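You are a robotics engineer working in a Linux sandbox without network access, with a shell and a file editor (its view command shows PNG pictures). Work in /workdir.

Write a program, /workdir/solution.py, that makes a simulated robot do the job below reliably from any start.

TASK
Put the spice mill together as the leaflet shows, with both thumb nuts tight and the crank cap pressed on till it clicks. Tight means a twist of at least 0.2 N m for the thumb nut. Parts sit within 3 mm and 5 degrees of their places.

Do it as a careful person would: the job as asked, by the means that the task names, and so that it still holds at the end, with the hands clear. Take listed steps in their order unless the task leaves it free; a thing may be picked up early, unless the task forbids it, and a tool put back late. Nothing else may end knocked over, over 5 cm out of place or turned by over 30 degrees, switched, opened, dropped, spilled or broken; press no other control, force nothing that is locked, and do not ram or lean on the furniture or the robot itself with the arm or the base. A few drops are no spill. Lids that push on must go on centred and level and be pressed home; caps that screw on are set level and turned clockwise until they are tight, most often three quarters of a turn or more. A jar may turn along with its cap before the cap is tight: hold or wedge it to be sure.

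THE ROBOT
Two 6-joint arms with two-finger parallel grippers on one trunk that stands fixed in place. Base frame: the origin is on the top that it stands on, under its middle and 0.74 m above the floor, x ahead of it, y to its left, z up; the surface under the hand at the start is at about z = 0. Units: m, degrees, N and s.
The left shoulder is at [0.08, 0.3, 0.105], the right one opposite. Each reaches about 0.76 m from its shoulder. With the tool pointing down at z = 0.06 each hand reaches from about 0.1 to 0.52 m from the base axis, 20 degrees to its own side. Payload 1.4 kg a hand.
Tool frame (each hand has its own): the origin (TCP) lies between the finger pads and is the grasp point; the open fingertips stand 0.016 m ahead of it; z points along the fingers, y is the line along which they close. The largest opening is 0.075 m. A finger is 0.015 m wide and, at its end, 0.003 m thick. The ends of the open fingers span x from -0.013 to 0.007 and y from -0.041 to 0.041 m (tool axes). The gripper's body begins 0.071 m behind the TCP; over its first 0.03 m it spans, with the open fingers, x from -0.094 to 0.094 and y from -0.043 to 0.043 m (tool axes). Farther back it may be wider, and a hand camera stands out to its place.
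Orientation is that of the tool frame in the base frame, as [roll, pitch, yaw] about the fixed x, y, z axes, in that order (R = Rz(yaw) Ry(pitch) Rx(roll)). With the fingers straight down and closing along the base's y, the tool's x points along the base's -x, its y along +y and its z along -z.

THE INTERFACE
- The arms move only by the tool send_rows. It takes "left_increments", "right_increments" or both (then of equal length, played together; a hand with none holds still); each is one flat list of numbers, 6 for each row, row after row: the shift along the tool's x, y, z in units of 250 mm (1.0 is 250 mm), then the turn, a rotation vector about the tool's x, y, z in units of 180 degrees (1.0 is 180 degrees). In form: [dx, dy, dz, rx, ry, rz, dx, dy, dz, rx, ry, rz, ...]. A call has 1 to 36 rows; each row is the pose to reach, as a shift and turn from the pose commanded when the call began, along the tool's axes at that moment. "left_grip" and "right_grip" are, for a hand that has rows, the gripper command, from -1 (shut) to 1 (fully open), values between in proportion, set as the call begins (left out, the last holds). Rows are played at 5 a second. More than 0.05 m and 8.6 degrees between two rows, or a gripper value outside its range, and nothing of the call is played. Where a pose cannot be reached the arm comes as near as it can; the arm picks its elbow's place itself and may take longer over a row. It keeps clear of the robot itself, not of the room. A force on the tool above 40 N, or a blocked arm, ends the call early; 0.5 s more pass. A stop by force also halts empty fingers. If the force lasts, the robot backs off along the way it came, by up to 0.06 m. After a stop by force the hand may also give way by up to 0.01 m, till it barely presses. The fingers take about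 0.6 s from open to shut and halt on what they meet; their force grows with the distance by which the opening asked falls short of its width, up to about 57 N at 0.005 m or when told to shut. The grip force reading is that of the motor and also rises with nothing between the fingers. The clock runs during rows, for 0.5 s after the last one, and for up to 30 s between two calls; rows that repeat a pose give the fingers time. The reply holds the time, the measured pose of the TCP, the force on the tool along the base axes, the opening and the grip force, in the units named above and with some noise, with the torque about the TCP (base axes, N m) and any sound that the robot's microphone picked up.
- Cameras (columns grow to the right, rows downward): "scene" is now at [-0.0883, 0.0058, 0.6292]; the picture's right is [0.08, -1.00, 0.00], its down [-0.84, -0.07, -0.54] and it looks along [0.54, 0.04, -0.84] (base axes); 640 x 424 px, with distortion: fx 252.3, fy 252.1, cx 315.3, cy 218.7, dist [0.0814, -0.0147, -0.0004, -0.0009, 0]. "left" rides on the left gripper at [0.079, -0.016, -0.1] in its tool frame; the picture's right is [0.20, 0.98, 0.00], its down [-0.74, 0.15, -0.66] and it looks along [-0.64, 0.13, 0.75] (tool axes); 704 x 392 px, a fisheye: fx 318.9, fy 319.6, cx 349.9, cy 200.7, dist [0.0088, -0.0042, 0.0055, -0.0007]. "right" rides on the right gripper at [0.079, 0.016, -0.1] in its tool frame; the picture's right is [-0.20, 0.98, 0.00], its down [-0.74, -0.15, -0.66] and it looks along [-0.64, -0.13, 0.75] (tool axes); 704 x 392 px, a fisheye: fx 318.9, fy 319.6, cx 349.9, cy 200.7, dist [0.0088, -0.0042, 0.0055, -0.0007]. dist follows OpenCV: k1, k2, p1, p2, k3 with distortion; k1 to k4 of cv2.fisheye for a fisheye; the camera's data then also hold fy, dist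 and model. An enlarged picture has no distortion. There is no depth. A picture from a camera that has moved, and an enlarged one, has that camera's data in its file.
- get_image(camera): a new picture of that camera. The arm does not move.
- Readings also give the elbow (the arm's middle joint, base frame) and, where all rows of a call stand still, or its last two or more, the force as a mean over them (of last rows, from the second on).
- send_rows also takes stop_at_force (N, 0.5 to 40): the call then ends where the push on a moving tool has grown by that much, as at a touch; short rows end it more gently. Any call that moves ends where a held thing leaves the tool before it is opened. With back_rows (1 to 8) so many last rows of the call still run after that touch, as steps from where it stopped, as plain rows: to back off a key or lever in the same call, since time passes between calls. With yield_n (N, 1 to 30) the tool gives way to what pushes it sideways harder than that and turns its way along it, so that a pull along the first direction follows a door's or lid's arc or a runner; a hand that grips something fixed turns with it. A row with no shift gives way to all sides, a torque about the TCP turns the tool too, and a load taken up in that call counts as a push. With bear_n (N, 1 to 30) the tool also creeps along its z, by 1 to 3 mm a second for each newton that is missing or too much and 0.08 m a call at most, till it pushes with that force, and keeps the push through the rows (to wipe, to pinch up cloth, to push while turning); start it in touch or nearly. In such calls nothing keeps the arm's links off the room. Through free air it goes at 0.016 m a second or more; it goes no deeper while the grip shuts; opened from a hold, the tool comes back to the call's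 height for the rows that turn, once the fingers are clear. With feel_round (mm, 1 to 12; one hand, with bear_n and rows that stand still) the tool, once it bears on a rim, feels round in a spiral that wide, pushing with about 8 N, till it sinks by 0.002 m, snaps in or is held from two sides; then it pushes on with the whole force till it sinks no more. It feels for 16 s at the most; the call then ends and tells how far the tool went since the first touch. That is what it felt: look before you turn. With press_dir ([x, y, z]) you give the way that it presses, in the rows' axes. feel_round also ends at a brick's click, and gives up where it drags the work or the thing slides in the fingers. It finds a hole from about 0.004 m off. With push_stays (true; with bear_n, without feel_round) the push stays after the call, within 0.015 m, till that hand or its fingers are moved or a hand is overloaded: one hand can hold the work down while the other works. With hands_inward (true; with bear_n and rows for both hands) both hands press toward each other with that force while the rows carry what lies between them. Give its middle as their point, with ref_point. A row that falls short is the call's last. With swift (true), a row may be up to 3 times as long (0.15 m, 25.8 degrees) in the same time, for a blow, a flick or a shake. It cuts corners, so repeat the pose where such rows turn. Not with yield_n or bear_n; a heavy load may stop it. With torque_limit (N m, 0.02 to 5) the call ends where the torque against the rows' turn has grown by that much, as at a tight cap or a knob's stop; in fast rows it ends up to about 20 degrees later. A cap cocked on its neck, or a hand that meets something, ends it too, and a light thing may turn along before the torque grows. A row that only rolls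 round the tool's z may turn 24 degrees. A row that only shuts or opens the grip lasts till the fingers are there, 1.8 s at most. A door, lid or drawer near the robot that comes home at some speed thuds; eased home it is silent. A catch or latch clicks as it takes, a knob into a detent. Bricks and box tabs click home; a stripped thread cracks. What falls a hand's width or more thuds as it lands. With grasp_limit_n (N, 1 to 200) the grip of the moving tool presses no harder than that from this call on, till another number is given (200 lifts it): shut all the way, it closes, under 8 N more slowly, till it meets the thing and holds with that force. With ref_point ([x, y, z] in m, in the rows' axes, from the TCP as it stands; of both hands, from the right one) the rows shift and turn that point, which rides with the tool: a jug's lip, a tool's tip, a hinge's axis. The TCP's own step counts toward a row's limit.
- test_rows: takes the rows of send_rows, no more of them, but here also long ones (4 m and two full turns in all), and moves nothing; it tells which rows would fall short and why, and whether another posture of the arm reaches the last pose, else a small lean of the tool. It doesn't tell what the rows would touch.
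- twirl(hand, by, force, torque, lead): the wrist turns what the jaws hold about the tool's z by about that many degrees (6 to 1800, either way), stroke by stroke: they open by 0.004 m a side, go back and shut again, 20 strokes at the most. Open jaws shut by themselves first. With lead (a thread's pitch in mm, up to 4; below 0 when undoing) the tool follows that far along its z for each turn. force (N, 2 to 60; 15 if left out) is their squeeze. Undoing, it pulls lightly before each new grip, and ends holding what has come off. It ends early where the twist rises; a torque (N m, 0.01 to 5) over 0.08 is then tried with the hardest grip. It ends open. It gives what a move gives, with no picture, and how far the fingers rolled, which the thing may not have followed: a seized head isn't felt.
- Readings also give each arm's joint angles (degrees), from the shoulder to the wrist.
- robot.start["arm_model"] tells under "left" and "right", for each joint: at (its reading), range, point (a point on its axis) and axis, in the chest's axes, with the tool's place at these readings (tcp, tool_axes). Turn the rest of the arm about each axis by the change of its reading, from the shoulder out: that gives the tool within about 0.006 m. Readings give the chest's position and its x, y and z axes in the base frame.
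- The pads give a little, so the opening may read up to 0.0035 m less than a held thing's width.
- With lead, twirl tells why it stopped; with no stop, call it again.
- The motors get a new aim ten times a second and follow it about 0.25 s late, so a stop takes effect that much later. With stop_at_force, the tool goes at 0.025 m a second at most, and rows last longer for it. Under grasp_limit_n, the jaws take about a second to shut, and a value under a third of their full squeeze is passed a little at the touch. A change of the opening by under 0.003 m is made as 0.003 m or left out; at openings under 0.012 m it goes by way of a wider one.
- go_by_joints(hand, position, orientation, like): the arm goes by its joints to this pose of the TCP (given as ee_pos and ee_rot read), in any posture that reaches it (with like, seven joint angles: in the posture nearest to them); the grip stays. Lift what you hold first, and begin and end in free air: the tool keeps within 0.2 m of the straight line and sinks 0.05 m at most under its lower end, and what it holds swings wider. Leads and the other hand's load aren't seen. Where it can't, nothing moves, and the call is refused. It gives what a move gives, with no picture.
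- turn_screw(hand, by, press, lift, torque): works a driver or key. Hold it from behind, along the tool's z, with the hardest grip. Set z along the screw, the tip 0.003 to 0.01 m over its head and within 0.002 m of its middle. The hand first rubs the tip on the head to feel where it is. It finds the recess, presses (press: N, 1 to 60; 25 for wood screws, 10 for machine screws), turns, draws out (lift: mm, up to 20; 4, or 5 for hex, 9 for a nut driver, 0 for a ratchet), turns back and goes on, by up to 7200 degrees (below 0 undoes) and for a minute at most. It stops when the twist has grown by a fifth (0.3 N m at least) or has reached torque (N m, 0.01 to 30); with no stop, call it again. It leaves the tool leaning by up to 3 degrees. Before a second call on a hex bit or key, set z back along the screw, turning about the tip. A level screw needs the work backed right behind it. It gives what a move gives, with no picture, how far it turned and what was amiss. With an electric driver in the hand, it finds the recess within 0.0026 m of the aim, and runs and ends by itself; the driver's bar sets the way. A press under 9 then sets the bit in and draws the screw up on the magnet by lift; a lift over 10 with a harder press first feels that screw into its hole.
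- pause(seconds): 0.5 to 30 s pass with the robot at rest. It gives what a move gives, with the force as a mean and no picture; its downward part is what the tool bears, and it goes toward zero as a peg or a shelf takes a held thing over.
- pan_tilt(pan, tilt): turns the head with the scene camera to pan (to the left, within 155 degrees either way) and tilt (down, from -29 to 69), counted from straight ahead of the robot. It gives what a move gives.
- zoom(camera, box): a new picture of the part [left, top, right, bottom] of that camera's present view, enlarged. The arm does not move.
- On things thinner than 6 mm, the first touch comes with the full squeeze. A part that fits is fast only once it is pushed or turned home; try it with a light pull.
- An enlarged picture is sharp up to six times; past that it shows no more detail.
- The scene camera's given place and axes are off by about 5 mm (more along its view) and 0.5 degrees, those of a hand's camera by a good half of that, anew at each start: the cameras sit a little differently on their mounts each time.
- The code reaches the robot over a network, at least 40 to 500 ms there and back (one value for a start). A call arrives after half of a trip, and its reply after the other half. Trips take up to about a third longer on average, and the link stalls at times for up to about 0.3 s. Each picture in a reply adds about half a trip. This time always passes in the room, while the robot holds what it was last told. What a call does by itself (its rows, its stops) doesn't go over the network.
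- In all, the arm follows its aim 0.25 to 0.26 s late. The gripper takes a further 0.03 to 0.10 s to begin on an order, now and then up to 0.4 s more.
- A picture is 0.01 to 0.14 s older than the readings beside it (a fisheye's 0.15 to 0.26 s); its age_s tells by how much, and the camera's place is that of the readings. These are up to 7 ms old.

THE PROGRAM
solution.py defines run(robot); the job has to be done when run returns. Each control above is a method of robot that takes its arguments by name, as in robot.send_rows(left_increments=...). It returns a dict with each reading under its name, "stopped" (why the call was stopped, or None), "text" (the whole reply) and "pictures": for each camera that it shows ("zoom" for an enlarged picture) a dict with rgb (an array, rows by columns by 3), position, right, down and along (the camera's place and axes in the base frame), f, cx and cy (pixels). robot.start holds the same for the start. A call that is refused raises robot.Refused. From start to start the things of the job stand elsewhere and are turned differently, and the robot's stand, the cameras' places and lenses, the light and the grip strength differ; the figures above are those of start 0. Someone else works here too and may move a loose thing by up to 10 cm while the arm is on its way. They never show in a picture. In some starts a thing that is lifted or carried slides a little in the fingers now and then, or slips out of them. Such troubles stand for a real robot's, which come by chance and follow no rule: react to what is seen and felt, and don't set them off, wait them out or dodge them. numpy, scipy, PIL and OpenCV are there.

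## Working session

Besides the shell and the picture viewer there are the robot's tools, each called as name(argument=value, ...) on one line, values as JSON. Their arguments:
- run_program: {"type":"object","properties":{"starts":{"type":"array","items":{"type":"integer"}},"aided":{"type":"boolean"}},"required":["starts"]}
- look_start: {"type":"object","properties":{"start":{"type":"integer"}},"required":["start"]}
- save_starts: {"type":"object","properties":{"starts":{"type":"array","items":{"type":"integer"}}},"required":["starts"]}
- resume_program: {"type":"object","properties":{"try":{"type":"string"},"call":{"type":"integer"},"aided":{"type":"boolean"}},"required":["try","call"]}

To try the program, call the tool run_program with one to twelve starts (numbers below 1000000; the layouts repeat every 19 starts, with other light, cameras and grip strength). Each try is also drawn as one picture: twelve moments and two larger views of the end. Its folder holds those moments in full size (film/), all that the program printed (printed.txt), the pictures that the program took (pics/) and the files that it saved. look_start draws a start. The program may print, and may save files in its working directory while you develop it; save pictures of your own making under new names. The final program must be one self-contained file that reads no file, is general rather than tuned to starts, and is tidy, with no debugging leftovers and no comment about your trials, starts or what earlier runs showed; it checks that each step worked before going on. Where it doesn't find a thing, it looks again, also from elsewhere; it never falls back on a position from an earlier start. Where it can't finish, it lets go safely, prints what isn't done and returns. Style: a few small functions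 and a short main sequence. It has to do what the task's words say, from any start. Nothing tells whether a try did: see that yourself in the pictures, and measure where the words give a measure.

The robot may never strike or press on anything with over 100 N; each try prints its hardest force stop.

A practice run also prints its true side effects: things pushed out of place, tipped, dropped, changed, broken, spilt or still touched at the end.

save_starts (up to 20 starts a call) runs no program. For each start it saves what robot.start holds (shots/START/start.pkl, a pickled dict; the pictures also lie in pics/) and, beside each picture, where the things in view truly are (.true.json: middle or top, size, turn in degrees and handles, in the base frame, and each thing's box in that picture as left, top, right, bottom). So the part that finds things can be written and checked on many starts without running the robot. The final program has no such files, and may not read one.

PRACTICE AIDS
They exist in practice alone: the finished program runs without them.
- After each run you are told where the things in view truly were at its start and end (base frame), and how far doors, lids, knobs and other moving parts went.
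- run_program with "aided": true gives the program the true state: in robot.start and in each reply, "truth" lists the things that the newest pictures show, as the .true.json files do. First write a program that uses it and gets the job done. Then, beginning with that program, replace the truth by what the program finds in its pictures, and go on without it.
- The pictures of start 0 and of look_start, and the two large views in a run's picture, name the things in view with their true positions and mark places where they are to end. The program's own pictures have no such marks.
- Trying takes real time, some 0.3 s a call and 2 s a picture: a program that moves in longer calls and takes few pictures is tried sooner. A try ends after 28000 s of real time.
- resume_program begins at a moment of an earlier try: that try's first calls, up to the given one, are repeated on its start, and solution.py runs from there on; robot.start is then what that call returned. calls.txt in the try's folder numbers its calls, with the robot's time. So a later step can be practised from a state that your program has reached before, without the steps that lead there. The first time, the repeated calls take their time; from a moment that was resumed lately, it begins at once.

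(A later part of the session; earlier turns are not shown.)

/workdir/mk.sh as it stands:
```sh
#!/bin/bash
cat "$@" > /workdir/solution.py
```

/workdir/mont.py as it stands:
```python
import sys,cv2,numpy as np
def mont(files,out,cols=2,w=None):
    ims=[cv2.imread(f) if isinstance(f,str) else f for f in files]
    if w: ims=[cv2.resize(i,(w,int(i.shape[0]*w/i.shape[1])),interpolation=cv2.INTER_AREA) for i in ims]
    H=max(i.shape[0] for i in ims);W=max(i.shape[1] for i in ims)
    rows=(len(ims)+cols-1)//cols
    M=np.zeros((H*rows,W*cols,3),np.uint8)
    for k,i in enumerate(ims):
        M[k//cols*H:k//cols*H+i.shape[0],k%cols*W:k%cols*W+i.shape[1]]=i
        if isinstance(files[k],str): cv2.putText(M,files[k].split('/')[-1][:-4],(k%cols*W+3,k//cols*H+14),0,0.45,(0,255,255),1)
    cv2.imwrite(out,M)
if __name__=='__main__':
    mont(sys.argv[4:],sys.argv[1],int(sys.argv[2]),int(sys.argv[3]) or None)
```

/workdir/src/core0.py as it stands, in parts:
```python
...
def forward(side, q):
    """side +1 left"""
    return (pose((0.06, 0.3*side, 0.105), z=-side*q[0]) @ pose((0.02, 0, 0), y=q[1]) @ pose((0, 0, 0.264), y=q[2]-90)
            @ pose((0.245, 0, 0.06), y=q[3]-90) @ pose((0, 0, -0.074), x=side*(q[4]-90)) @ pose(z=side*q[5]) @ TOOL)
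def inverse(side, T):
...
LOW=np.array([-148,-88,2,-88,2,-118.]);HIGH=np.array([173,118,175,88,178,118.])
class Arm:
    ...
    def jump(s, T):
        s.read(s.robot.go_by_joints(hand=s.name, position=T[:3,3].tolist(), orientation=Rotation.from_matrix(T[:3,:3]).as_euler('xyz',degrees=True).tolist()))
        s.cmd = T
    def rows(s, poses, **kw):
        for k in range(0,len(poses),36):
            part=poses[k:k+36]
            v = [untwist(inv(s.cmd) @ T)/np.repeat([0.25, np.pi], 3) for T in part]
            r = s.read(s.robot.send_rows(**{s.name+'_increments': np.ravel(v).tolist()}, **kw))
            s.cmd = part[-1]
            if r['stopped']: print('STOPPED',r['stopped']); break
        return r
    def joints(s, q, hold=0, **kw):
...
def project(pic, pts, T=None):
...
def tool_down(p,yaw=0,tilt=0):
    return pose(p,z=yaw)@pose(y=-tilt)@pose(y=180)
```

run_program(starts=[0,1,2,3,4,5,6,7,8,9], aided=true)

```text
start 0: the program ran to its end; ended at 22 s after 25 calls; force stops 0; side effects: none; picture: runs/007_start0/film.png
truly, at the start (base frame, m): mill drawer middle [0.131, 0.158, 0.02], turned -140.0 degrees; burr spindle middle [0.38, 0.508, 0.063], turned -83.0 degrees; brass hopper middle [0.539, -0.054, 0.032], turned 16.0 degrees; mill crank middle [0.138, 0.031, 0.016], turned -44.0 degrees; thumb nut middle [0.251, 0.034, 0.009], turned -29.0 degrees; thumb nut middle [0.133, -0.16, 0.009], turned -130.0 degrees; crank cap middle [0.415, 0.32, 0.009], turned -14.0 degrees; leaflet middle [0.581, 0.453, 0.133], turned -103.0 degrees; spindle block middle [0.38, 0.508, 0.008], turned -83.0 degrees
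truly, at the end (base frame, m): mill drawer middle [0.131, 0.158, 0.02], turned -140.0 degrees; ring burr middle [0.183, 0.41, 0.013], turned 13.0 degrees; burr spindle middle [0.38, 0.508, 0.063], turned -83.0 degrees; brass hopper middle [0.539, -0.054, 0.032], turned 16.0 degrees; mill crank middle [0.138, 0.031, 0.016], turned -44.0 degrees; thumb nut middle [0.251, 0.034, 0.009], turned -29.0 degrees; thumb nut middle [0.133, -0.16, 0.009], turned -130.0 degrees; crank cap middle [0.415, 0.32, 0.009], turned -14.0 degrees

start 1: the program ran to its end; ended at 21 s after 25 calls; force stops 0; side effects: none; picture: runs/007_start1/film.png
truly, at the start (base frame, m): mill drawer middle [0.176, -0.065, 0.02], turned -177.0 degrees; ring burr middle [0.395, 0.071, 0.013], turned -12.0 degrees; burr spindle middle [0.254, 0.168, 0.063], turned -123.0 degrees; brass hopper middle [0.548, -0.31, 0.032], turned 50.0 degrees; mill crank middle [0.327, -0.386, 0.016], turned -93.0 degrees; thumb nut middle [0.464, 0.012, 0.009], turned 167.0 degrees; thumb nut middle [0.36, -0.204, 0.009], turned 98.0 degrees; crank cap middle [0.119, 0.124, 0.009], turned -164.0 degrees; spindle block middle [0.254, 0.168, 0.008], turned -123.0 degrees; leaflet middle [0.623, 0.175, 0.133], turned -90.0 degrees; wooden key middle [0.315, 0.711, 0.006], turned -87.0 degrees
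truly, at the end (base frame, m): mill drawer middle [0.176, -0.065, 0.02], turned -177.0 degrees; ring burr middle [0.395, 0.071, 0.013], turned -12.0 degrees; burr spindle middle [0.254, 0.168, 0.063], turned -123.0 degrees; brass hopper middle [0.548, -0.31, 0.032], turned 50.0 degrees; mill crank middle [0.327, -0.386, 0.016], turned -93.0 degrees; thumb nut middle [0.464, 0.012, 0.009], turned 167.0 degrees; thumb nut middle [0.36, -0.204, 0.009], turned 98.0 degrees; crank cap middle [0.119, 0.124, 0.009], turned -164.0 degrees

start 2: the program ran to its end; ended at 21 s after 25 calls; force stops 0; side effects: none; picture: runs/007_start2/film.png
truly, at the start (base frame, m): mill drawer middle [0.189, -0.232, 0.02], turned -86.0 degrees; ring burr middle [0.473, 0.069, 0.013], turned -155.0 degrees; burr spindle middle [0.303, 0.144, 0.063], turned -112.0 degrees; brass hopper middle [0.334, -0.474, 0.032], turned -178.0 degrees; mill crank middle [0.255, -0.337, 0.016], turned 143.0 degrees; thumb nut middle [0.403, 0.06, 0.009], turned 9.0 degrees; thumb nut middle [0.199, -0.432, 0.009], turned 16.0 degrees; crank cap middle [0.104, 0.04, 0.009], turned -80.0 degrees; spindle block middle [0.303, 0.144, 0.008], turned -112.0 degrees; leaflet middle [0.629, 0.08, 0.133], turned -90.0 degrees; wooden key middle [0.315, 0.661, 0.006], turned -87.0 degrees; wooden key middle [0.315, 0.713, 0.006], turned -93.0 degrees
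truly, at the end (base frame, m): mill drawer middle [0.189, -0.232, 0.02], turned -86.0 degrees; ring burr middle [0.473, 0.069, 0.013], turned -155.0 degrees; burr spindle middle [0.303, 0.144, 0.063], turned -112.0 degrees; brass hopper middle [0.334, -0.474, 0.032], turned -178.0 degrees; mill crank middle [0.255, -0.337, 0.016], turned 143.0 degrees; thumb nut middle [0.403, 0.06, 0.009], turned 9.0 degrees; thumb nut middle [0.199, -0.432, 0.009], turned 16.0 degrees; crank cap middle [0.104, 0.04, 0.009], turned -80.0 degrees; wooden key middle [0.2, 0.661, 0.006], turned -87.0 degrees

start 3: the program ran to its end; ended at 26 s after 25 calls; force stops 0; side effects: none; picture: runs/007_start3/film.png
truly, at the start (base frame, m): mill drawer middle [0.306, 0.155, 0.02], turned -95.0 degrees; ring burr middle [0.147, 0.193, 0.013], turned -107.0 degrees; burr spindle middle [0.334, 0.295, 0.063], turned -103.0 degrees; brass hopper middle [0.427, -0.169, 0.032], turned 39.0 degrees; mill crank middle [0.198, -0.121, 0.016], turned -44.0 degrees; thumb nut middle [0.211, 0.078, 0.009], turned 63.0 degrees; thumb nut middle [0.42, -0.364, 0.009], turned -179.0 degrees; crank cap middle [0.255, 0.261, 0.009], turned 131.0 degrees; spindle block middle [0.334, 0.295, 0.008], turned -103.0 degrees; leaflet middle [0.578, 0.182, 0.133], turned -97.0 degrees
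truly, at the end (base frame, m): mill drawer middle [0.306, 0.155, 0.02], turned -95.0 degrees; ring burr middle [0.147, 0.193, 0.013], turned -107.0 degrees; burr spindle middle [0.334, 0.295, 0.063], turned -103.0 degrees; brass hopper middle [0.427, -0.169, 0.032], turned 39.0 degrees; mill crank middle [0.198, -0.121, 0.016], turned -44.0 degrees; thumb nut middle [0.211, 0.078, 0.009], turned 63.0 degrees; thumb nut middle [0.42, -0.364, 0.009], turned -179.0 degrees; crank cap middle [0.255, 0.261, 0.009], turned 131.0 degrees

start 4: the program ran to its end; ended at 18 s after 25 calls; force stops 0; side effects: none; picture: runs/007_start4/film.png
truly, at the start (base frame, m): mill drawer middle [0.196, 0.217, 0.02], turned -65.0 degrees; ring burr middle [0.447, 0.143, 0.013], turned 158.0 degrees; burr spindle middle [0.33, 0.256, 0.063], turned -126.0 degrees; brass hopper middle [0.431, -0.231, 0.032], turned -36.0 degrees; mill crank middle [0.103, -0.04, 0.016], turned -81.0 degrees; thumb nut middle [0.461, 0.038, 0.009], turned 178.0 degrees; thumb nut middle [0.229, -0.282, 0.009], turned -41.0 degrees; crank cap middle [0.471, 0.28, 0.009], turned 76.0 degrees; spindle block middle [0.33, 0.256, 0.008], turned -126.0 degrees; leaflet middle [0.629, 0.18, 0.133], turned -90.0 degrees
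truly, at the end (base frame, m): mill drawer middle [0.196, 0.217, 0.02], turned -65.0 degrees; ring burr middle [0.447, 0.143, 0.013], turned 158.0 degrees; burr spindle middle [0.33, 0.256, 0.063], turned -126.0 degrees; brass hopper middle [0.431, -0.231, 0.032], turned -36.0 degrees; mill crank middle [0.103, -0.04, 0.016], turned -81.0 degrees; thumb nut middle [0.461, 0.038, 0.009], turned 178.0 degrees; thumb nut middle [0.229, -0.282, 0.009], turned -41.0 degrees; crank cap middle [0.471, 0.28, 0.009], turned 76.0 degrees

start 5: the program ran to its end; ended at 19 s after 25 calls; force stops 0; side effects: none; picture: runs/007_start5/film.png
truly, at the start (base frame, m): mill drawer middle [0.265, 0.249, 0.02], turned 51.0 degrees; ring burr middle [0.394, 0.219, 0.013], turned 26.0 degrees; burr spindle middle [0.404, 0.353, 0.063], turned -81.0 degrees; brass hopper middle [0.508, -0.064, 0.032], turned 172.0 degrees; mill crank middle [0.32, -0.206, 0.016], turned 107.0 degrees; thumb nut middle [0.422, -0.216, 0.009], turned 41.0 degrees; thumb nut middle [0.145, 0.078, 0.009], turned -143.0 degrees; crank cap middle [0.252, 0.363, 0.009], turned -148.0 degrees; spindle block middle [0.404, 0.353, 0.008], turned -81.0 degrees; leaflet middle [0.617, 0.261, 0.133], turned -91.0 degrees
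truly, at the end (base frame, m): mill drawer middle [0.265, 0.249, 0.02], turned 51.0 degrees; ring burr middle [0.394, 0.219, 0.013], turned 26.0 degrees; burr spindle middle [0.404, 0.353, 0.063], turned -81.0 degrees; brass hopper middle [0.508, -0.064, 0.032], turned 172.0 degrees; mill crank middle [0.32, -0.206, 0.016], turned 107.0 degrees; thumb nut middle [0.422, -0.216, 0.009], turned 41.0 degrees; thumb nut middle [0.145, 0.078, 0.009], turned -143.0 degrees; crank cap middle [0.252, 0.363, 0.009], turned -148.0 degrees

start 6: the program ran to its end; ended at 21 s after 25 calls; force stops 0; side effects: none; picture: runs/007_start6/film.png
truly, at the start (base frame, m): mill drawer middle [0.306, -0.135, 0.02], turned 172.0 degrees; ring burr middle [0.189, 0.176, 0.013], turned -114.0 degrees; burr spindle middle [0.346, 0.315, 0.063], turned -105.0 degrees; brass hopper middle [0.284, -0.32, 0.032], turned -45.0 degrees; mill crank middle [0.53, -0.105, 0.016], turned -91.0 degrees; thumb nut middle [0.417, -0.101, 0.009], turned 31.0 degrees; thumb nut middle [0.335, 0.177, 0.009], turned -155.0 degrees; crank cap middle [0.454, 0.097, 0.009], turned 57.0 degrees; spindle block middle [0.346, 0.315, 0.008], turned -105.0 degrees; leaflet middle [0.603, 0.244, 0.133], turned -94.0 degrees
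truly, at the end (base frame, m): mill drawer middle [0.306, -0.135, 0.02], turned 172.0 degrees; ring burr middle [0.189, 0.176, 0.013], turned -114.0 degrees; burr spindle middle [0.346, 0.315, 0.063], turned -105.0 degrees; brass hopper middle [0.284, -0.32, 0.032], turned -45.0 degrees; mill crank middle [0.53, -0.105, 0.016], turned -91.0 degrees; thumb nut middle [0.417, -0.101, 0.009], turned 31.0 degrees; thumb nut middle [0.335, 0.177, 0.009], turned -155.0 degrees; crank cap middle [0.454, 0.097, 0.009], turned 57.0 degrees

start 7: the program ran to its end; ended at 19 s after 25 calls; force stops 1, the hardest at 40 N; side effects: none; picture: runs/007_start7/film.png
truly, at the start (base frame, m): mill drawer middle [0.358, 0.517, 0.02], turned -60.0 degrees; ring burr middle [0.424, 0.311, 0.013], turned 3.0 degrees; burr spindle middle [0.595, 0.216, 0.063], turned -119.0 degrees; brass hopper middle [0.358, 0.011, 0.032], turned 51.0 degrees; mill crank middle [0.241, 0.039, 0.016], turned -106.0 degrees; thumb nut middle [0.287, -0.119, 0.009], turned -146.0 degrees; thumb nut middle [0.063, 0.111, 0.009], turned 93.0 degrees; crank cap middle [0.554, 0.488, 0.009], turned 4.0 degrees; spindle block middle [0.595, 0.216, 0.008], turned -119.0 degrees; leaflet middle [0.715, 0.115, 0.133], turned -135.0 degrees
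truly, at the end (base frame, m): mill drawer middle [0.358, 0.517, 0.02], turned -60.0 degrees; ring burr middle [0.424, 0.311, 0.013], turned 3.0 degrees; burr spindle middle [0.595, 0.216, 0.063], turned -119.0 degrees; brass hopper middle [0.358, 0.011, 0.032], turned 51.0 degrees; mill crank middle [0.241, 0.039, 0.016], turned -106.0 degrees; thumb nut middle [0.287, -0.119, 0.009], turned -146.0 degrees; thumb nut middle [0.063, 0.111, 0.009], turned 93.0 degrees; crank cap middle [0.554, 0.488, 0.009], turned 4.0 degrees
STOPPED stopped in row 4 (right hand): the arm was blocked; the commanded pose is now the measured one
STOPPED stopped in row 4 (right hand): the arm was blocked (forearm on something outside); the commanded pose is now the measured one

start 8: the program ran to its end; ended at 21 s after 25 calls; force stops 0; side effects: none; picture: runs/007_start8/film.png
truly, at the start (base frame, m): mill drawer middle [0.184, 0.11, 0.02], turned -54.0 degrees; ring burr middle [0.431, 0.322, 0.013], turned 168.0 degrees; burr spindle middle [0.298, 0.265, 0.063], turned -101.0 degrees; brass hopper middle [0.428, -0.26, 0.032], turned -120.0 degrees; mill crank middle [0.171, -0.165, 0.016], turned 54.0 degrees; thumb nut middle [0.314, -0.523, 0.009], turned 171.0 degrees; thumb nut middle [0.291, -0.266, 0.009], turned -116.0 degrees; crank cap middle [0.443, -0.088, 0.009], turned -58.0 degrees; spindle block middle [0.298, 0.265, 0.008], turned -101.0 degrees; leaflet middle [0.611, 0.21, 0.133], turned -88.0 degrees; wooden key middle [0.315, 0.711, 0.006], turned -87.0 degrees
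truly, at the end (base frame, m): mill drawer middle [0.184, 0.11, 0.02], turned -54.0 degrees; ring burr middle [0.431, 0.322, 0.013], turned 168.0 degrees; burr spindle middle [0.298, 0.265, 0.063], turned -101.0 degrees; brass hopper middle [0.428, -0.26, 0.032], turned -120.0 degrees; mill crank middle [0.171, -0.165, 0.016], turned 54.0 degrees; thumb nut middle [0.314, -0.523, 0.009], turned 171.0 degrees; thumb nut middle [0.291, -0.266, 0.009], turned -116.0 degrees; crank cap middle [0.443, -0.088, 0.009], turned -58.0 degrees

start 9: the program ran to its end; ended at 28 s after 25 calls; force stops 0; side effects: none; picture: runs/007_start9/film.png
truly, at the start (base frame, m): mill drawer middle [0.146, 0.148, 0.02], turned 152.0 degrees; ring burr middle [0.25, 0.506, 0.013], turned -67.0 degrees; burr spindle middle [0.354, 0.456, 0.063], turned -109.0 degrees; brass hopper middle [0.391, -0.121, 0.032], turned 126.0 degrees; mill crank middle [0.12, -0.155, 0.016], turned -70.0 degrees; thumb nut middle [0.269, 0.043, 0.009], turned 103.0 degrees; thumb nut middle [0.467, 0.076, 0.009], turned 146.0 degrees; crank cap middle [0.328, 0.364, 0.009], turned 15.0 degrees; leaflet middle [0.573, 0.367, 0.133], turned -94.0 degrees; spindle block middle [0.354, 0.456, 0.008], turned -109.0 degrees
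truly, at the end (base frame, m): mill drawer middle [0.146, 0.148, 0.02], turned 152.0 degrees; ring burr middle [0.25, 0.506, 0.013], turned -67.0 degrees; burr spindle middle [0.354, 0.456, 0.063], turned -109.0 degrees; brass hopper middle [0.391, -0.121, 0.032], turned 126.0 degrees; mill crank middle [0.12, -0.155, 0.016], turned -70.0 degrees; thumb nut middle [0.269, 0.043, 0.009], turned 103.0 degrees; thumb nut middle [0.467, 0.076, 0.009], turned 146.0 degrees; crank cap middle [0.328, 0.364, 0.009], turned 15.0 degrees
```

run_program(starts=[10,11,12,13,14,15,16,17,18], aided=true)

```text
start 10: the program ran to its end; ended at 27 s after 25 calls; force stops 0; side effects: none; picture: runs/008_start10/film.png
truly, at the start (base frame, m): mill drawer middle [0.199, 0.334, 0.02], turned 164.0 degrees; ring burr middle [0.392, 0.195, 0.013], turned 88.0 degrees; burr spindle middle [0.222, 0.183, 0.063], turned -101.0 degrees; brass hopper middle [0.325, -0.164, 0.032], turned 97.0 degrees; mill crank middle [0.421, -0.029, 0.016], turned 20.0 degrees; thumb nut middle [0.04, -0.129, 0.009], turned 129.0 degrees; thumb nut middle [0.317, 0.153, 0.009], turned 171.0 degrees; crank cap middle [0.161, -0.024, 0.009], turned -63.0 degrees; leaflet middle [0.549, 0.296, 0.133], turned -86.0 degrees; spindle block middle [0.222, 0.183, 0.008], turned -101.0 degrees
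truly, at the end (base frame, m): mill drawer middle [0.199, 0.334, 0.02], turned 164.0 degrees; ring burr middle [0.392, 0.195, 0.013], turned 88.0 degrees; burr spindle middle [0.222, 0.183, 0.063], turned -101.0 degrees; brass hopper middle [0.325, -0.164, 0.032], turned 97.0 degrees; mill crank middle [0.421, -0.029, 0.016], turned 20.0 degrees; thumb nut middle [0.04, -0.129, 0.009], turned 129.0 degrees; thumb nut middle [0.317, 0.153, 0.009], turned 171.0 degrees; crank cap middle [0.161, -0.024, 0.009], turned -63.0 degrees

start 11: the program ran to its end; ended at 20 s after 25 calls; force stops 0; side effects: none; picture: runs/008_start11/film.png
truly, at the start (base frame, m): mill drawer middle [0.288, 0.325, 0.02], turned -160.0 degrees; ring burr middle [0.386, 0.376, 0.013], turned -60.0 degrees; burr spindle middle [0.323, 0.166, 0.063], turned -74.0 degrees; brass hopper middle [0.34, -0.263, 0.032], turned -87.0 degrees; mill crank middle [0.453, -0.108, 0.016], turned 116.0 degrees; thumb nut middle [0.145, -0.227, 0.009], turned -128.0 degrees; thumb nut middle [0.172, 0.004, 0.009], turned -141.0 degrees; crank cap middle [0.272, -0.162, 0.009], turned 39.0 degrees; leaflet middle [0.548, 0.289, 0.133], turned -94.0 degrees; spindle block middle [0.323, 0.166, 0.008], turned -74.0 degrees
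truly, at the end (base frame, m): mill drawer middle [0.288, 0.325, 0.02], turned -160.0 degrees; ring burr middle [0.386, 0.376, 0.013], turned -60.0 degrees; burr spindle middle [0.323, 0.166, 0.063], turned -74.0 degrees; brass hopper middle [0.34, -0.263, 0.032], turned -87.0 degrees; mill crank middle [0.453, -0.108, 0.016], turned 116.0 degrees; thumb nut middle [0.145, -0.227, 0.009], turned -128.0 degrees; thumb nut middle [0.172, 0.004, 0.009], turned -141.0 degrees; crank cap middle [0.272, -0.162, 0.009], turned 39.0 degrees

start 12: the program ran to its end; ended at 18 s after 25 calls; force stops 0; side effects: none; picture: runs/008_start12/film.png
truly, at the start (base frame, m): mill drawer middle [0.2, 0.208, 0.02], turned -77.0 degrees; ring burr middle [0.391, 0.167, 0.013], turned 148.0 degrees; burr spindle middle [0.416, 0.271, 0.063], turned -96.0 degrees; brass hopper middle [0.562, -0.129, 0.032], turned -56.0 degrees; mill crank middle [0.272, -0.254, 0.016], turned 52.0 degrees; thumb nut middle [0.183, -0.07, 0.009], turned -55.0 degrees; thumb nut middle [0.451, -0.155, 0.009], turned -180.0 degrees; crank cap middle [0.341, -0.152, 0.009], turned 99.0 degrees; spindle block middle [0.416, 0.271, 0.008], turned -96.0 degrees; leaflet middle [0.586, 0.295, 0.133], turned -93.0 degrees
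truly, at the end (base frame, m): mill drawer middle [0.2, 0.208, 0.02], turned -77.0 degrees; ring burr middle [0.391, 0.167, 0.013], turned 148.0 degrees; burr spindle middle [0.416, 0.271, 0.063], turned -96.0 degrees; brass hopper middle [0.562, -0.129, 0.032], turned -56.0 degrees; mill crank middle [0.272, -0.254, 0.016], turned 52.0 degrees; thumb nut middle [0.183, -0.07, 0.009], turned -55.0 degrees; thumb nut middle [0.451, -0.155, 0.009], turned -180.0 degrees; crank cap middle [0.341, -0.152, 0.009], turned 99.0 degrees

start 13: the program ran to its end; ended at 27 s after 25 calls; force stops 0; side effects: none; picture: runs/008_start13/film.png
truly, at the start (base frame, m): mill drawer middle [0.21, 0.156, 0.02], turned 157.0 degrees; ring burr middle [0.314, 0.148, 0.013], turned -114.0 degrees; burr spindle middle [0.426, 0.208, 0.063], turned -59.0 degrees; brass hopper middle [0.516, -0.315, 0.032], turned -117.0 degrees; mill crank middle [0.338, -0.304, 0.016], turned 160.0 degrees; thumb nut middle [0.129, -0.044, 0.009], turned 159.0 degrees; thumb nut middle [0.389, -0.232, 0.009], turned 159.0 degrees; crank cap middle [0.354, 0.222, 0.009], turned 44.0 degrees; spindle block middle [0.426, 0.208, 0.008], turned -59.0 degrees; leaflet middle [0.617, 0.177, 0.133], turned -92.0 degrees
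truly, at the end (base frame, m): mill drawer middle [0.21, 0.156, 0.02], turned 157.0 degrees; ring burr middle [0.314, 0.148, 0.013], turned -114.0 degrees; burr spindle middle [0.426, 0.208, 0.063], turned -59.0 degrees; brass hopper middle [0.516, -0.315, 0.032], turned -117.0 degrees; mill crank middle [0.338, -0.304, 0.016], turned 160.0 degrees; thumb nut middle [0.129, -0.044, 0.009], turned 159.0 degrees; thumb nut middle [0.389, -0.232, 0.009], turned 159.0 degrees; crank cap middle [0.354, 0.222, 0.009], turned 44.0 degrees

start 14: the program ran to its end; ended at 22 s after 25 calls; force stops 0; side effects: none; picture: runs/008_start14/film.png
truly, at the start (base frame, m): mill drawer middle [0.126, -0.058, 0.02], turned -30.0 degrees; ring burr middle [0.24, 0.163, 0.013], turned 7.0 degrees; burr spindle middle [0.38, 0.096, 0.063], turned -124.0 degrees; brass hopper middle [0.495, -0.263, 0.032], turned -109.0 degrees; mill crank middle [0.26, -0.382, 0.016], turned 83.0 degrees; thumb nut middle [0.464, -0.113, 0.009], turned 151.0 degrees; thumb nut middle [0.314, -0.471, 0.009], turned 89.0 degrees; crank cap middle [0.291, 0.179, 0.009], turned -86.0 degrees; spindle block middle [0.38, 0.096, 0.008], turned -124.0 degrees; leaflet middle [0.605, 0.186, 0.133], turned -91.0 degrees; wooden key middle [0.315, 0.711, 0.006], turned -87.0 degrees
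truly, at the end (base frame, m): mill drawer middle [0.126, -0.058, 0.02], turned -30.0 degrees; ring burr middle [0.24, 0.163, 0.013], turned 7.0 degrees; burr spindle middle [0.38, 0.096, 0.063], turned -124.0 degrees; brass hopper middle [0.495, -0.263, 0.032], turned -109.0 degrees; mill crank middle [0.26, -0.382, 0.016], turned 83.0 degrees; thumb nut middle [0.464, -0.113, 0.009], turned 151.0 degrees; thumb nut middle [0.314, -0.471, 0.009], turned 89.0 degrees; crank cap middle [0.291, 0.179, 0.009], turned -86.0 degrees

start 15: the program ran to its end; ended at 18 s after 25 calls; force stops 0; side effects: none; picture: runs/008_start15/film.png
truly, at the start (base frame, m): mill drawer middle [0.173, 0.141, 0.02], turned 9.0 degrees; ring burr middle [0.173, -0.045, 0.013], turned 109.0 degrees; burr spindle middle [0.304, 0.264, 0.063], turned -118.0 degrees; brass hopper middle [0.504, -0.332, 0.032], turned -55.0 degrees; mill crank middle [0.288, -0.394, 0.016], turned -95.0 degrees; thumb nut middle [0.441, -0.153, 0.009], turned 111.0 degrees; thumb nut middle [0.322, 0.083, 0.009], turned 169.0 degrees; crank cap middle [0.227, 0.04, 0.009], turned 77.0 degrees; spindle block middle [0.304, 0.264, 0.008], turned -118.0 degrees; leaflet middle [0.602, 0.211, 0.133], turned -94.0 degrees; wooden key middle [0.315, 0.711, 0.006], turned -87.0 degrees
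truly, at the end (base frame, m): mill drawer middle [0.173, 0.141, 0.02], turned 9.0 degrees; ring burr middle [0.173, -0.045, 0.013], turned 109.0 degrees; burr spindle middle [0.304, 0.264, 0.063], turned -118.0 degrees; brass hopper middle [0.504, -0.332, 0.032], turned -55.0 degrees; mill crank middle [0.288, -0.394, 0.016], turned -95.0 degrees; thumb nut middle [0.441, -0.153, 0.009], turned 111.0 degrees; thumb nut middle [0.322, 0.083, 0.009], turned 169.0 degrees; crank cap middle [0.227, 0.04, 0.009], turned 77.0 degrees

start 16: the program ran to its end; ended at 22 s after 25 calls; force stops 0; side effects: none; picture: runs/008_start16/film.png
truly, at the start (base frame, m): mill drawer middle [0.256, 0.276, 0.02], turned 70.0 degrees; ring burr middle [0.171, -0.093, 0.013], turned 98.0 degrees; burr spindle middle [0.408, 0.189, 0.063], turned -101.0 degrees; brass hopper middle [0.434, -0.046, 0.032], turned -94.0 degrees; mill crank middle [0.261, -0.184, 0.016], turned 168.0 degrees; thumb nut middle [0.181, -0.399, 0.009], turned 149.0 degrees; thumb nut middle [0.266, -0.365, 0.009], turned -100.0 degrees; crank cap middle [0.415, -0.266, 0.009], turned -17.0 degrees; spindle block middle [0.408, 0.189, 0.008], turned -101.0 degrees; leaflet middle [0.607, 0.207, 0.133], turned -96.0 degrees; wooden key middle [0.315, 0.711, 0.006], turned -87.0 degrees
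truly, at the end (base frame, m): mill drawer middle [0.256, 0.276, 0.02], turned 70.0 degrees; ring burr middle [0.171, -0.093, 0.013], turned 98.0 degrees; burr spindle middle [0.408, 0.189, 0.063], turned -101.0 degrees; brass hopper middle [0.434, -0.046, 0.032], turned -94.0 degrees; mill crank middle [0.261, -0.184, 0.016], turned 168.0 degrees; thumb nut middle [0.181, -0.399, 0.009], turned 149.0 degrees; thumb nut middle [0.266, -0.365, 0.009], turned -100.0 degrees; crank cap middle [0.415, -0.266, 0.009], turned -17.0 degrees

start 17: the program ran to its end; ended at 22 s after 25 calls; force stops 0; side effects: none; picture: runs/008_start17/film.png
truly, at the start (base frame, m): mill drawer middle [0.213, 0.361, 0.02], turned -49.0 degrees; ring burr middle [0.162, 0.498, 0.013], turned -9.0 degrees; burr spindle middle [0.373, 0.367, 0.063], turned -98.0 degrees; brass hopper middle [0.188, -0.06, 0.032], turned 159.0 degrees; mill crank middle [0.153, 0.105, 0.016], turned -40.0 degrees; thumb nut middle [0.196, 0.183, 0.009], turned 143.0 degrees; thumb nut middle [0.532, 0.195, 0.009], turned -154.0 degrees; crank cap middle [0.437, 0.157, 0.009], turned -8.0 degrees; spindle block middle [0.373, 0.367, 0.008], turned -98.0 degrees; leaflet middle [0.58, 0.464, 0.133], turned -84.0 degrees
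truly, at the end (base frame, m): mill drawer middle [0.213, 0.361, 0.02], turned -49.0 degrees; ring burr middle [0.162, 0.498, 0.013], turned -9.0 degrees; burr spindle middle [0.373, 0.367, 0.063], turned -98.0 degrees; brass hopper middle [0.188, -0.06, 0.032], turned 159.0 degrees; mill crank middle [0.153, 0.105, 0.016], turned -40.0 degrees; thumb nut middle [0.196, 0.183, 0.009], turned 143.0 degrees; thumb nut middle [0.532, 0.195, 0.009], turned -154.0 degrees; crank cap middle [0.437, 0.157, 0.009], turned -8.0 degrees

start 18: the program ran to its end; ended at 18 s after 25 calls; force stops 0; side effects: none; picture: runs/008_start18/film.png
truly, at the start (base frame, m): mill drawer middle [0.26, 0.234, 0.02], turned -92.0 degrees; ring burr middle [0.471, 0.164, 0.013], turned -175.0 degrees; burr spindle middle [0.472, 0.269, 0.063], turned -123.0 degrees; brass hopper middle [0.436, -0.17, 0.032], turned -156.0 degrees; mill crank middle [0.224, -0.214, 0.016], turned -151.0 degrees; thumb nut middle [0.188, -0.103, 0.009], turned 175.0 degrees; thumb nut middle [0.334, -0.296, 0.009], turned -64.0 degrees; crank cap middle [0.292, 0.116, 0.009], turned -115.0 degrees; spindle block middle [0.472, 0.269, 0.008], turned -123.0 degrees; leaflet middle [0.629, 0.18, 0.133], turned -90.0 degrees
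truly, at the end (base frame, m): mill drawer middle [0.26, 0.234, 0.02], turned -92.0 degrees; ring burr middle [0.471, 0.164, 0.013], turned -175.0 degrees; burr spindle middle [0.472, 0.269, 0.063], turned -123.0 degrees; brass hopper middle [0.436, -0.17, 0.032], turned -156.0 degrees; mill crank middle [0.224, -0.214, 0.016], turned -151.0 degrees; thumb nut middle [0.188, -0.103, 0.009], turned 175.0 degrees; thumb nut middle [0.334, -0.296, 0.009], turned -64.0 degrees; crank cap middle [0.292, 0.116, 0.009], turned -115.0 degrees
```

```bash
cd /workdir; ls runs; df -h . | tail -1
```

```text
002_start1
003_start1
004_start1
005_start1
006_start0
006_start3
006_start7
007_start0
007_start1
007_start2
007_start3
007_start4
007_start5
007_start6
007_start7
007_start8
007_start9
008_start10
008_start11
008_start12
008_start13
008_start14
008_start15
008_start16
008_start17
008_start18
/dev/vda        252G  1.9G   80G   3% /
```

```bash
cd /workdir; cat > tools.py <<'E'
import sys,json,pickle,glob,os
sys.path.insert(0,'/workdir/src')
import numpy as np,cv2
from mont import mont
def loadpic(f):
    p=json.load(open(f[:-4]+'.json')); p={k:(np.array(v) if isinstance(v,list) else v) for k,v in p.items()}
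    p['rgb']=cv2.imread(f)[...,::-1].copy(); return p
def back(p,u,z):
    d=np.array(p['along'])+(u[0]-p['cx'])/p['f']*np.array(p['right'])+(u[1]-p['cy'])/p['f']*np.array(p['down'])
    return p['position']+d*(z-p['position'][2])/d[2]
def slog(i):
    return pickle.load(open(glob.glob(f'/workdir/runs/00[78]_start{i}/log.pkl')[0],'rb'))
E
python3 - <<'E'
from tools import *
p=loadpic('runs/003_start1/pics/007_zoom.png')
np.set_printoptions(precision=4,suppress=True)
for z in (0.07,0.075,0.08):
    P=np.array([back(p,u,z) for u in [(130,97),(381,29),(464,227),(190,311)]]);print(z,P[:,:2].ravel(),np.linalg.norm(P-np.roll(P,1,0),axis=1))
for z in (0.008,0.012):
  print('bodyfoot',back(p,(209,374),z),back(p,(466,292),z))
print('plinth',back(p,(204,403),0),back(p,(487,313),0),back(p,(201,393),0.01),back(p,(487,305),0.01))
for n,us in dict(hex=[(279,121),(328,127),(342,168),(306,201),(255,193),(241,152)],stud=[(361,60),(214,273)]).items():
    print(n,np.array([back(p,u,0.08) for u in us]))
im=cv2.resize(p['rgb'][:,100:520,::-1],None,fx=2.5,fy=2.5,interpolation=cv2.INTER_CUBIC)
cv2.imwrite('tmp/a.png',im)
E
```

```text
0.07 [ 0.405   0.0012  0.4051 -0.1343  0.2692 -0.1342  0.2688  0.0006] [0.1363 0.1355 0.1359 0.1348]
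0.075 [ 0.4006  0.001   0.4007 -0.1333  0.266  -0.1333  0.2656  0.0003] [0.1351 0.1343 0.1346 0.1336]
0.08 [ 0.3962  0.0007  0.3963 -0.1323  0.2628 -0.1323  0.2624  0.0001] [0.1338 0.1331 0.1334 0.1324]
bodyfoot [0.2694 0.0026 0.008 ] [ 0.2702 -0.1339  0.008 ]
bodyfoot [0.2671 0.0025 0.012 ] [ 0.2679 -0.1332  0.012 ]
plinth [0.2589 0.0091 0.    ] [ 0.259  -0.1414  0.    ] [0.2592 0.0087 0.01  ] [ 0.2579 -0.1411  0.01  ]
hex [[ 0.3551 -0.0662  0.08  ]
 [ 0.343  -0.0882  0.08  ]
 [ 0.3162 -0.0877  0.08  ]
 [ 0.3033 -0.0659  0.08  ]
 [ 0.3163 -0.044   0.08  ]
 [ 0.3428 -0.0437  0.08  ]]
stud [[ 0.3794 -0.1163  0.08  ]
 [ 0.2786 -0.0149  0.08  ]]
```

View /workdir/tmp/a.png

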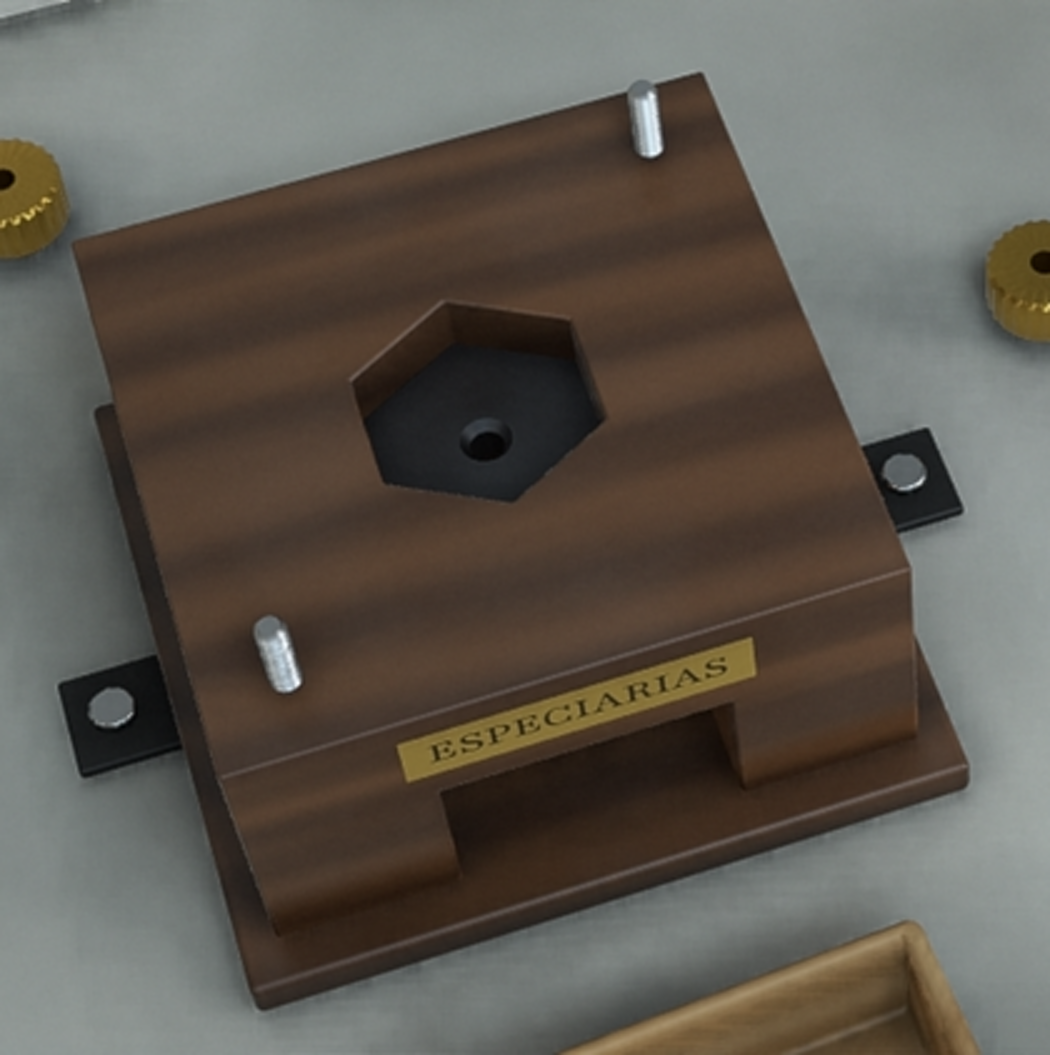

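```bash
cd /workdir; cat > exp/close.py <<'E'
def zoom_at(robot,a,pic,p,w):
    u=project(pic,p); u=np.clip(u,[w,w],[704-w,392-w])
    return robot.zoom(camera=a.name,box=[int(u[0]-w),int(u[1]-w),int(u[0]+w),int(u[1]+w)])
def run(robot):
    L,R=arms=[Arm(robot,n) for n in ('left','right')]
    log=[]
    truth=robot.start['truth']
    for a in arms:
        a.cmd=a.T
        a.joints([a.q[0],0,88,75,90,0]); a.jump(forward(a.side,[5,-5,88,75,90,0]))
    def rec(tag,a,r): log.append((tag,a.name,a.r,r))
    for a in arms:
        a.joints([5,-25,75,60,90,0])
        for g in (1,0,-1):
            a.rows([a.cmd]*6,**{a.name+'_grip':g})
            r=robot.get_image(camera=a.name); rec('fingers',a,r); pic=r['pictures'][a.name]
            rec('fingerzoom',a,zoom_at(robot,a,pic,a.T[:3,3],130 if g==1 else 70))
        a.rows([a.cmd]*3,**{a.name+'_grip':1})
    robot.pan_tilt(pan=0,tilt=58); rec('scene',L,robot.get_image(camera='scene'))
    for t in truth:
        if t['name'] in ('wooden key','spindle block','leaflet'): continue
        c=np.array(t['centre']); a=L if c[1]>0 else R
        az=np.degrees(np.arctan2(c[1]-0.3*a.side,c[0]-0.06))
        a.joints(inverse(a.side,tool_down([c[0],c[1],0.2],az,25)))
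        for yaw,tilt in ((0,25),(50,5),(-50,5)):
            top=t['foot_top_z'][1]
            T=tool_down([c[0],c[1],top+0.045],az+yaw,tilt if top<0.1 else 25)
            q=inverse(a.side,T)
            if (q<LOW).any() or (q>HIGH).any(): continue
            a.joints(q,hold=2)
            r=robot.get_image(camera=a.name); rec(t['name'],a,r); pic=r['pictures'][a.name]
            rec(t['name'],a,zoom_at(robot,a,pic,c,int(min(190,45+max(t['size'])*900))))
        a.joints(inverse(a.side,tool_down([c[0],c[1],0.2],az,25)))
        a.joints([5,-25,75,60,90,0])
    # the hands look at each other
    L.joints(inverse(1,tool_down([0.28,0.09,0.26],-45,50)))
    for yaw in (-70,0,45,100):
        R.joints(inverse(-1,tool_down([0.3,-0.12,0.16],yaw,0)),hold=2)
        r=robot.get_image(camera='left'); rec('other',R,r)
        rec('other',R,zoom_at(robot,L,r['pictures']['left'],R.T[:3,3]+[0,0,0.06],150))
    pickle.dump(log,open('log.pkl','wb'))
E
./mk.sh src/core0.py exp/close.py
```

```text
(no output)
```

run_program(starts=[3], aided=true)

```text
start 3: the program ran to its end; ended at 205 s after 137 calls; force stops 0; side effects: none; picture: runs/009_start3/film.png
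truly, at the start (base frame, m): mill drawer middle [0.306, 0.155, 0.02], turned -95.0 degrees; ring burr middle [0.147, 0.193, 0.013], turned -107.0 degrees; burr spindle middle [0.334, 0.295, 0.063], turned -103.0 degrees; brass hopper middle [0.427, -0.169, 0.032], turned 39.0 degrees; mill crank middle [0.198, -0.121, 0.016], turned -44.0 degrees; thumb nut middle [0.211, 0.078, 0.009], turned 63.0 degrees; thumb nut middle [0.42, -0.364, 0.009], turned -179.0 degrees; crank cap middle [0.255, 0.261, 0.009], turned 131.0 degrees; spindle block middle [0.334, 0.295, 0.008], turned -103.0 degrees; leaflet middle [0.578, 0.182, 0.133], turned -97.0 degrees
truly, at the end (base frame, m): mill drawer middle [0.306, 0.155, 0.02], turned -95.0 degrees; ring burr middle [0.147, 0.193, 0.013], turned -107.0 degrees; burr spindle middle [0.334, 0.295, 0.063], turned -103.0 degrees; brass hopper middle [0.427, -0.169, 0.032], turned 39.0 degrees; mill crank middle [0.198, -0.121, 0.016], turned -44.0 degrees; thumb nut middle [0.211, 0.078, 0.009], turned 63.0 degrees; thumb nut middle [0.42, -0.364, 0.009], turned -179.0 degrees; crank cap middle [0.255, 0.261, 0.009], turned 131.0 degrees; spindle block middle [0.334, 0.295, 0.008], turned -103.0 degrees; leaflet middle [0.578, 0.182, 0.133], turned -97.0 degrees
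```

```bash
cd /workdir; d=$(ls -d runs/* | tail -1); echo $d; z=($(ls $d/pics/*zoom.png)); echo ${#z[@]}; python3 mont.py tmp/a.png 3 460 ${z[@]:0:3} ${z[@]: -4} $(ls $d/pics/*scene.png | tail -1); python3 mont.py tmp/b.png 5 300 ${z[@]:6:24}
```

```text
runs/009_start3
34
```

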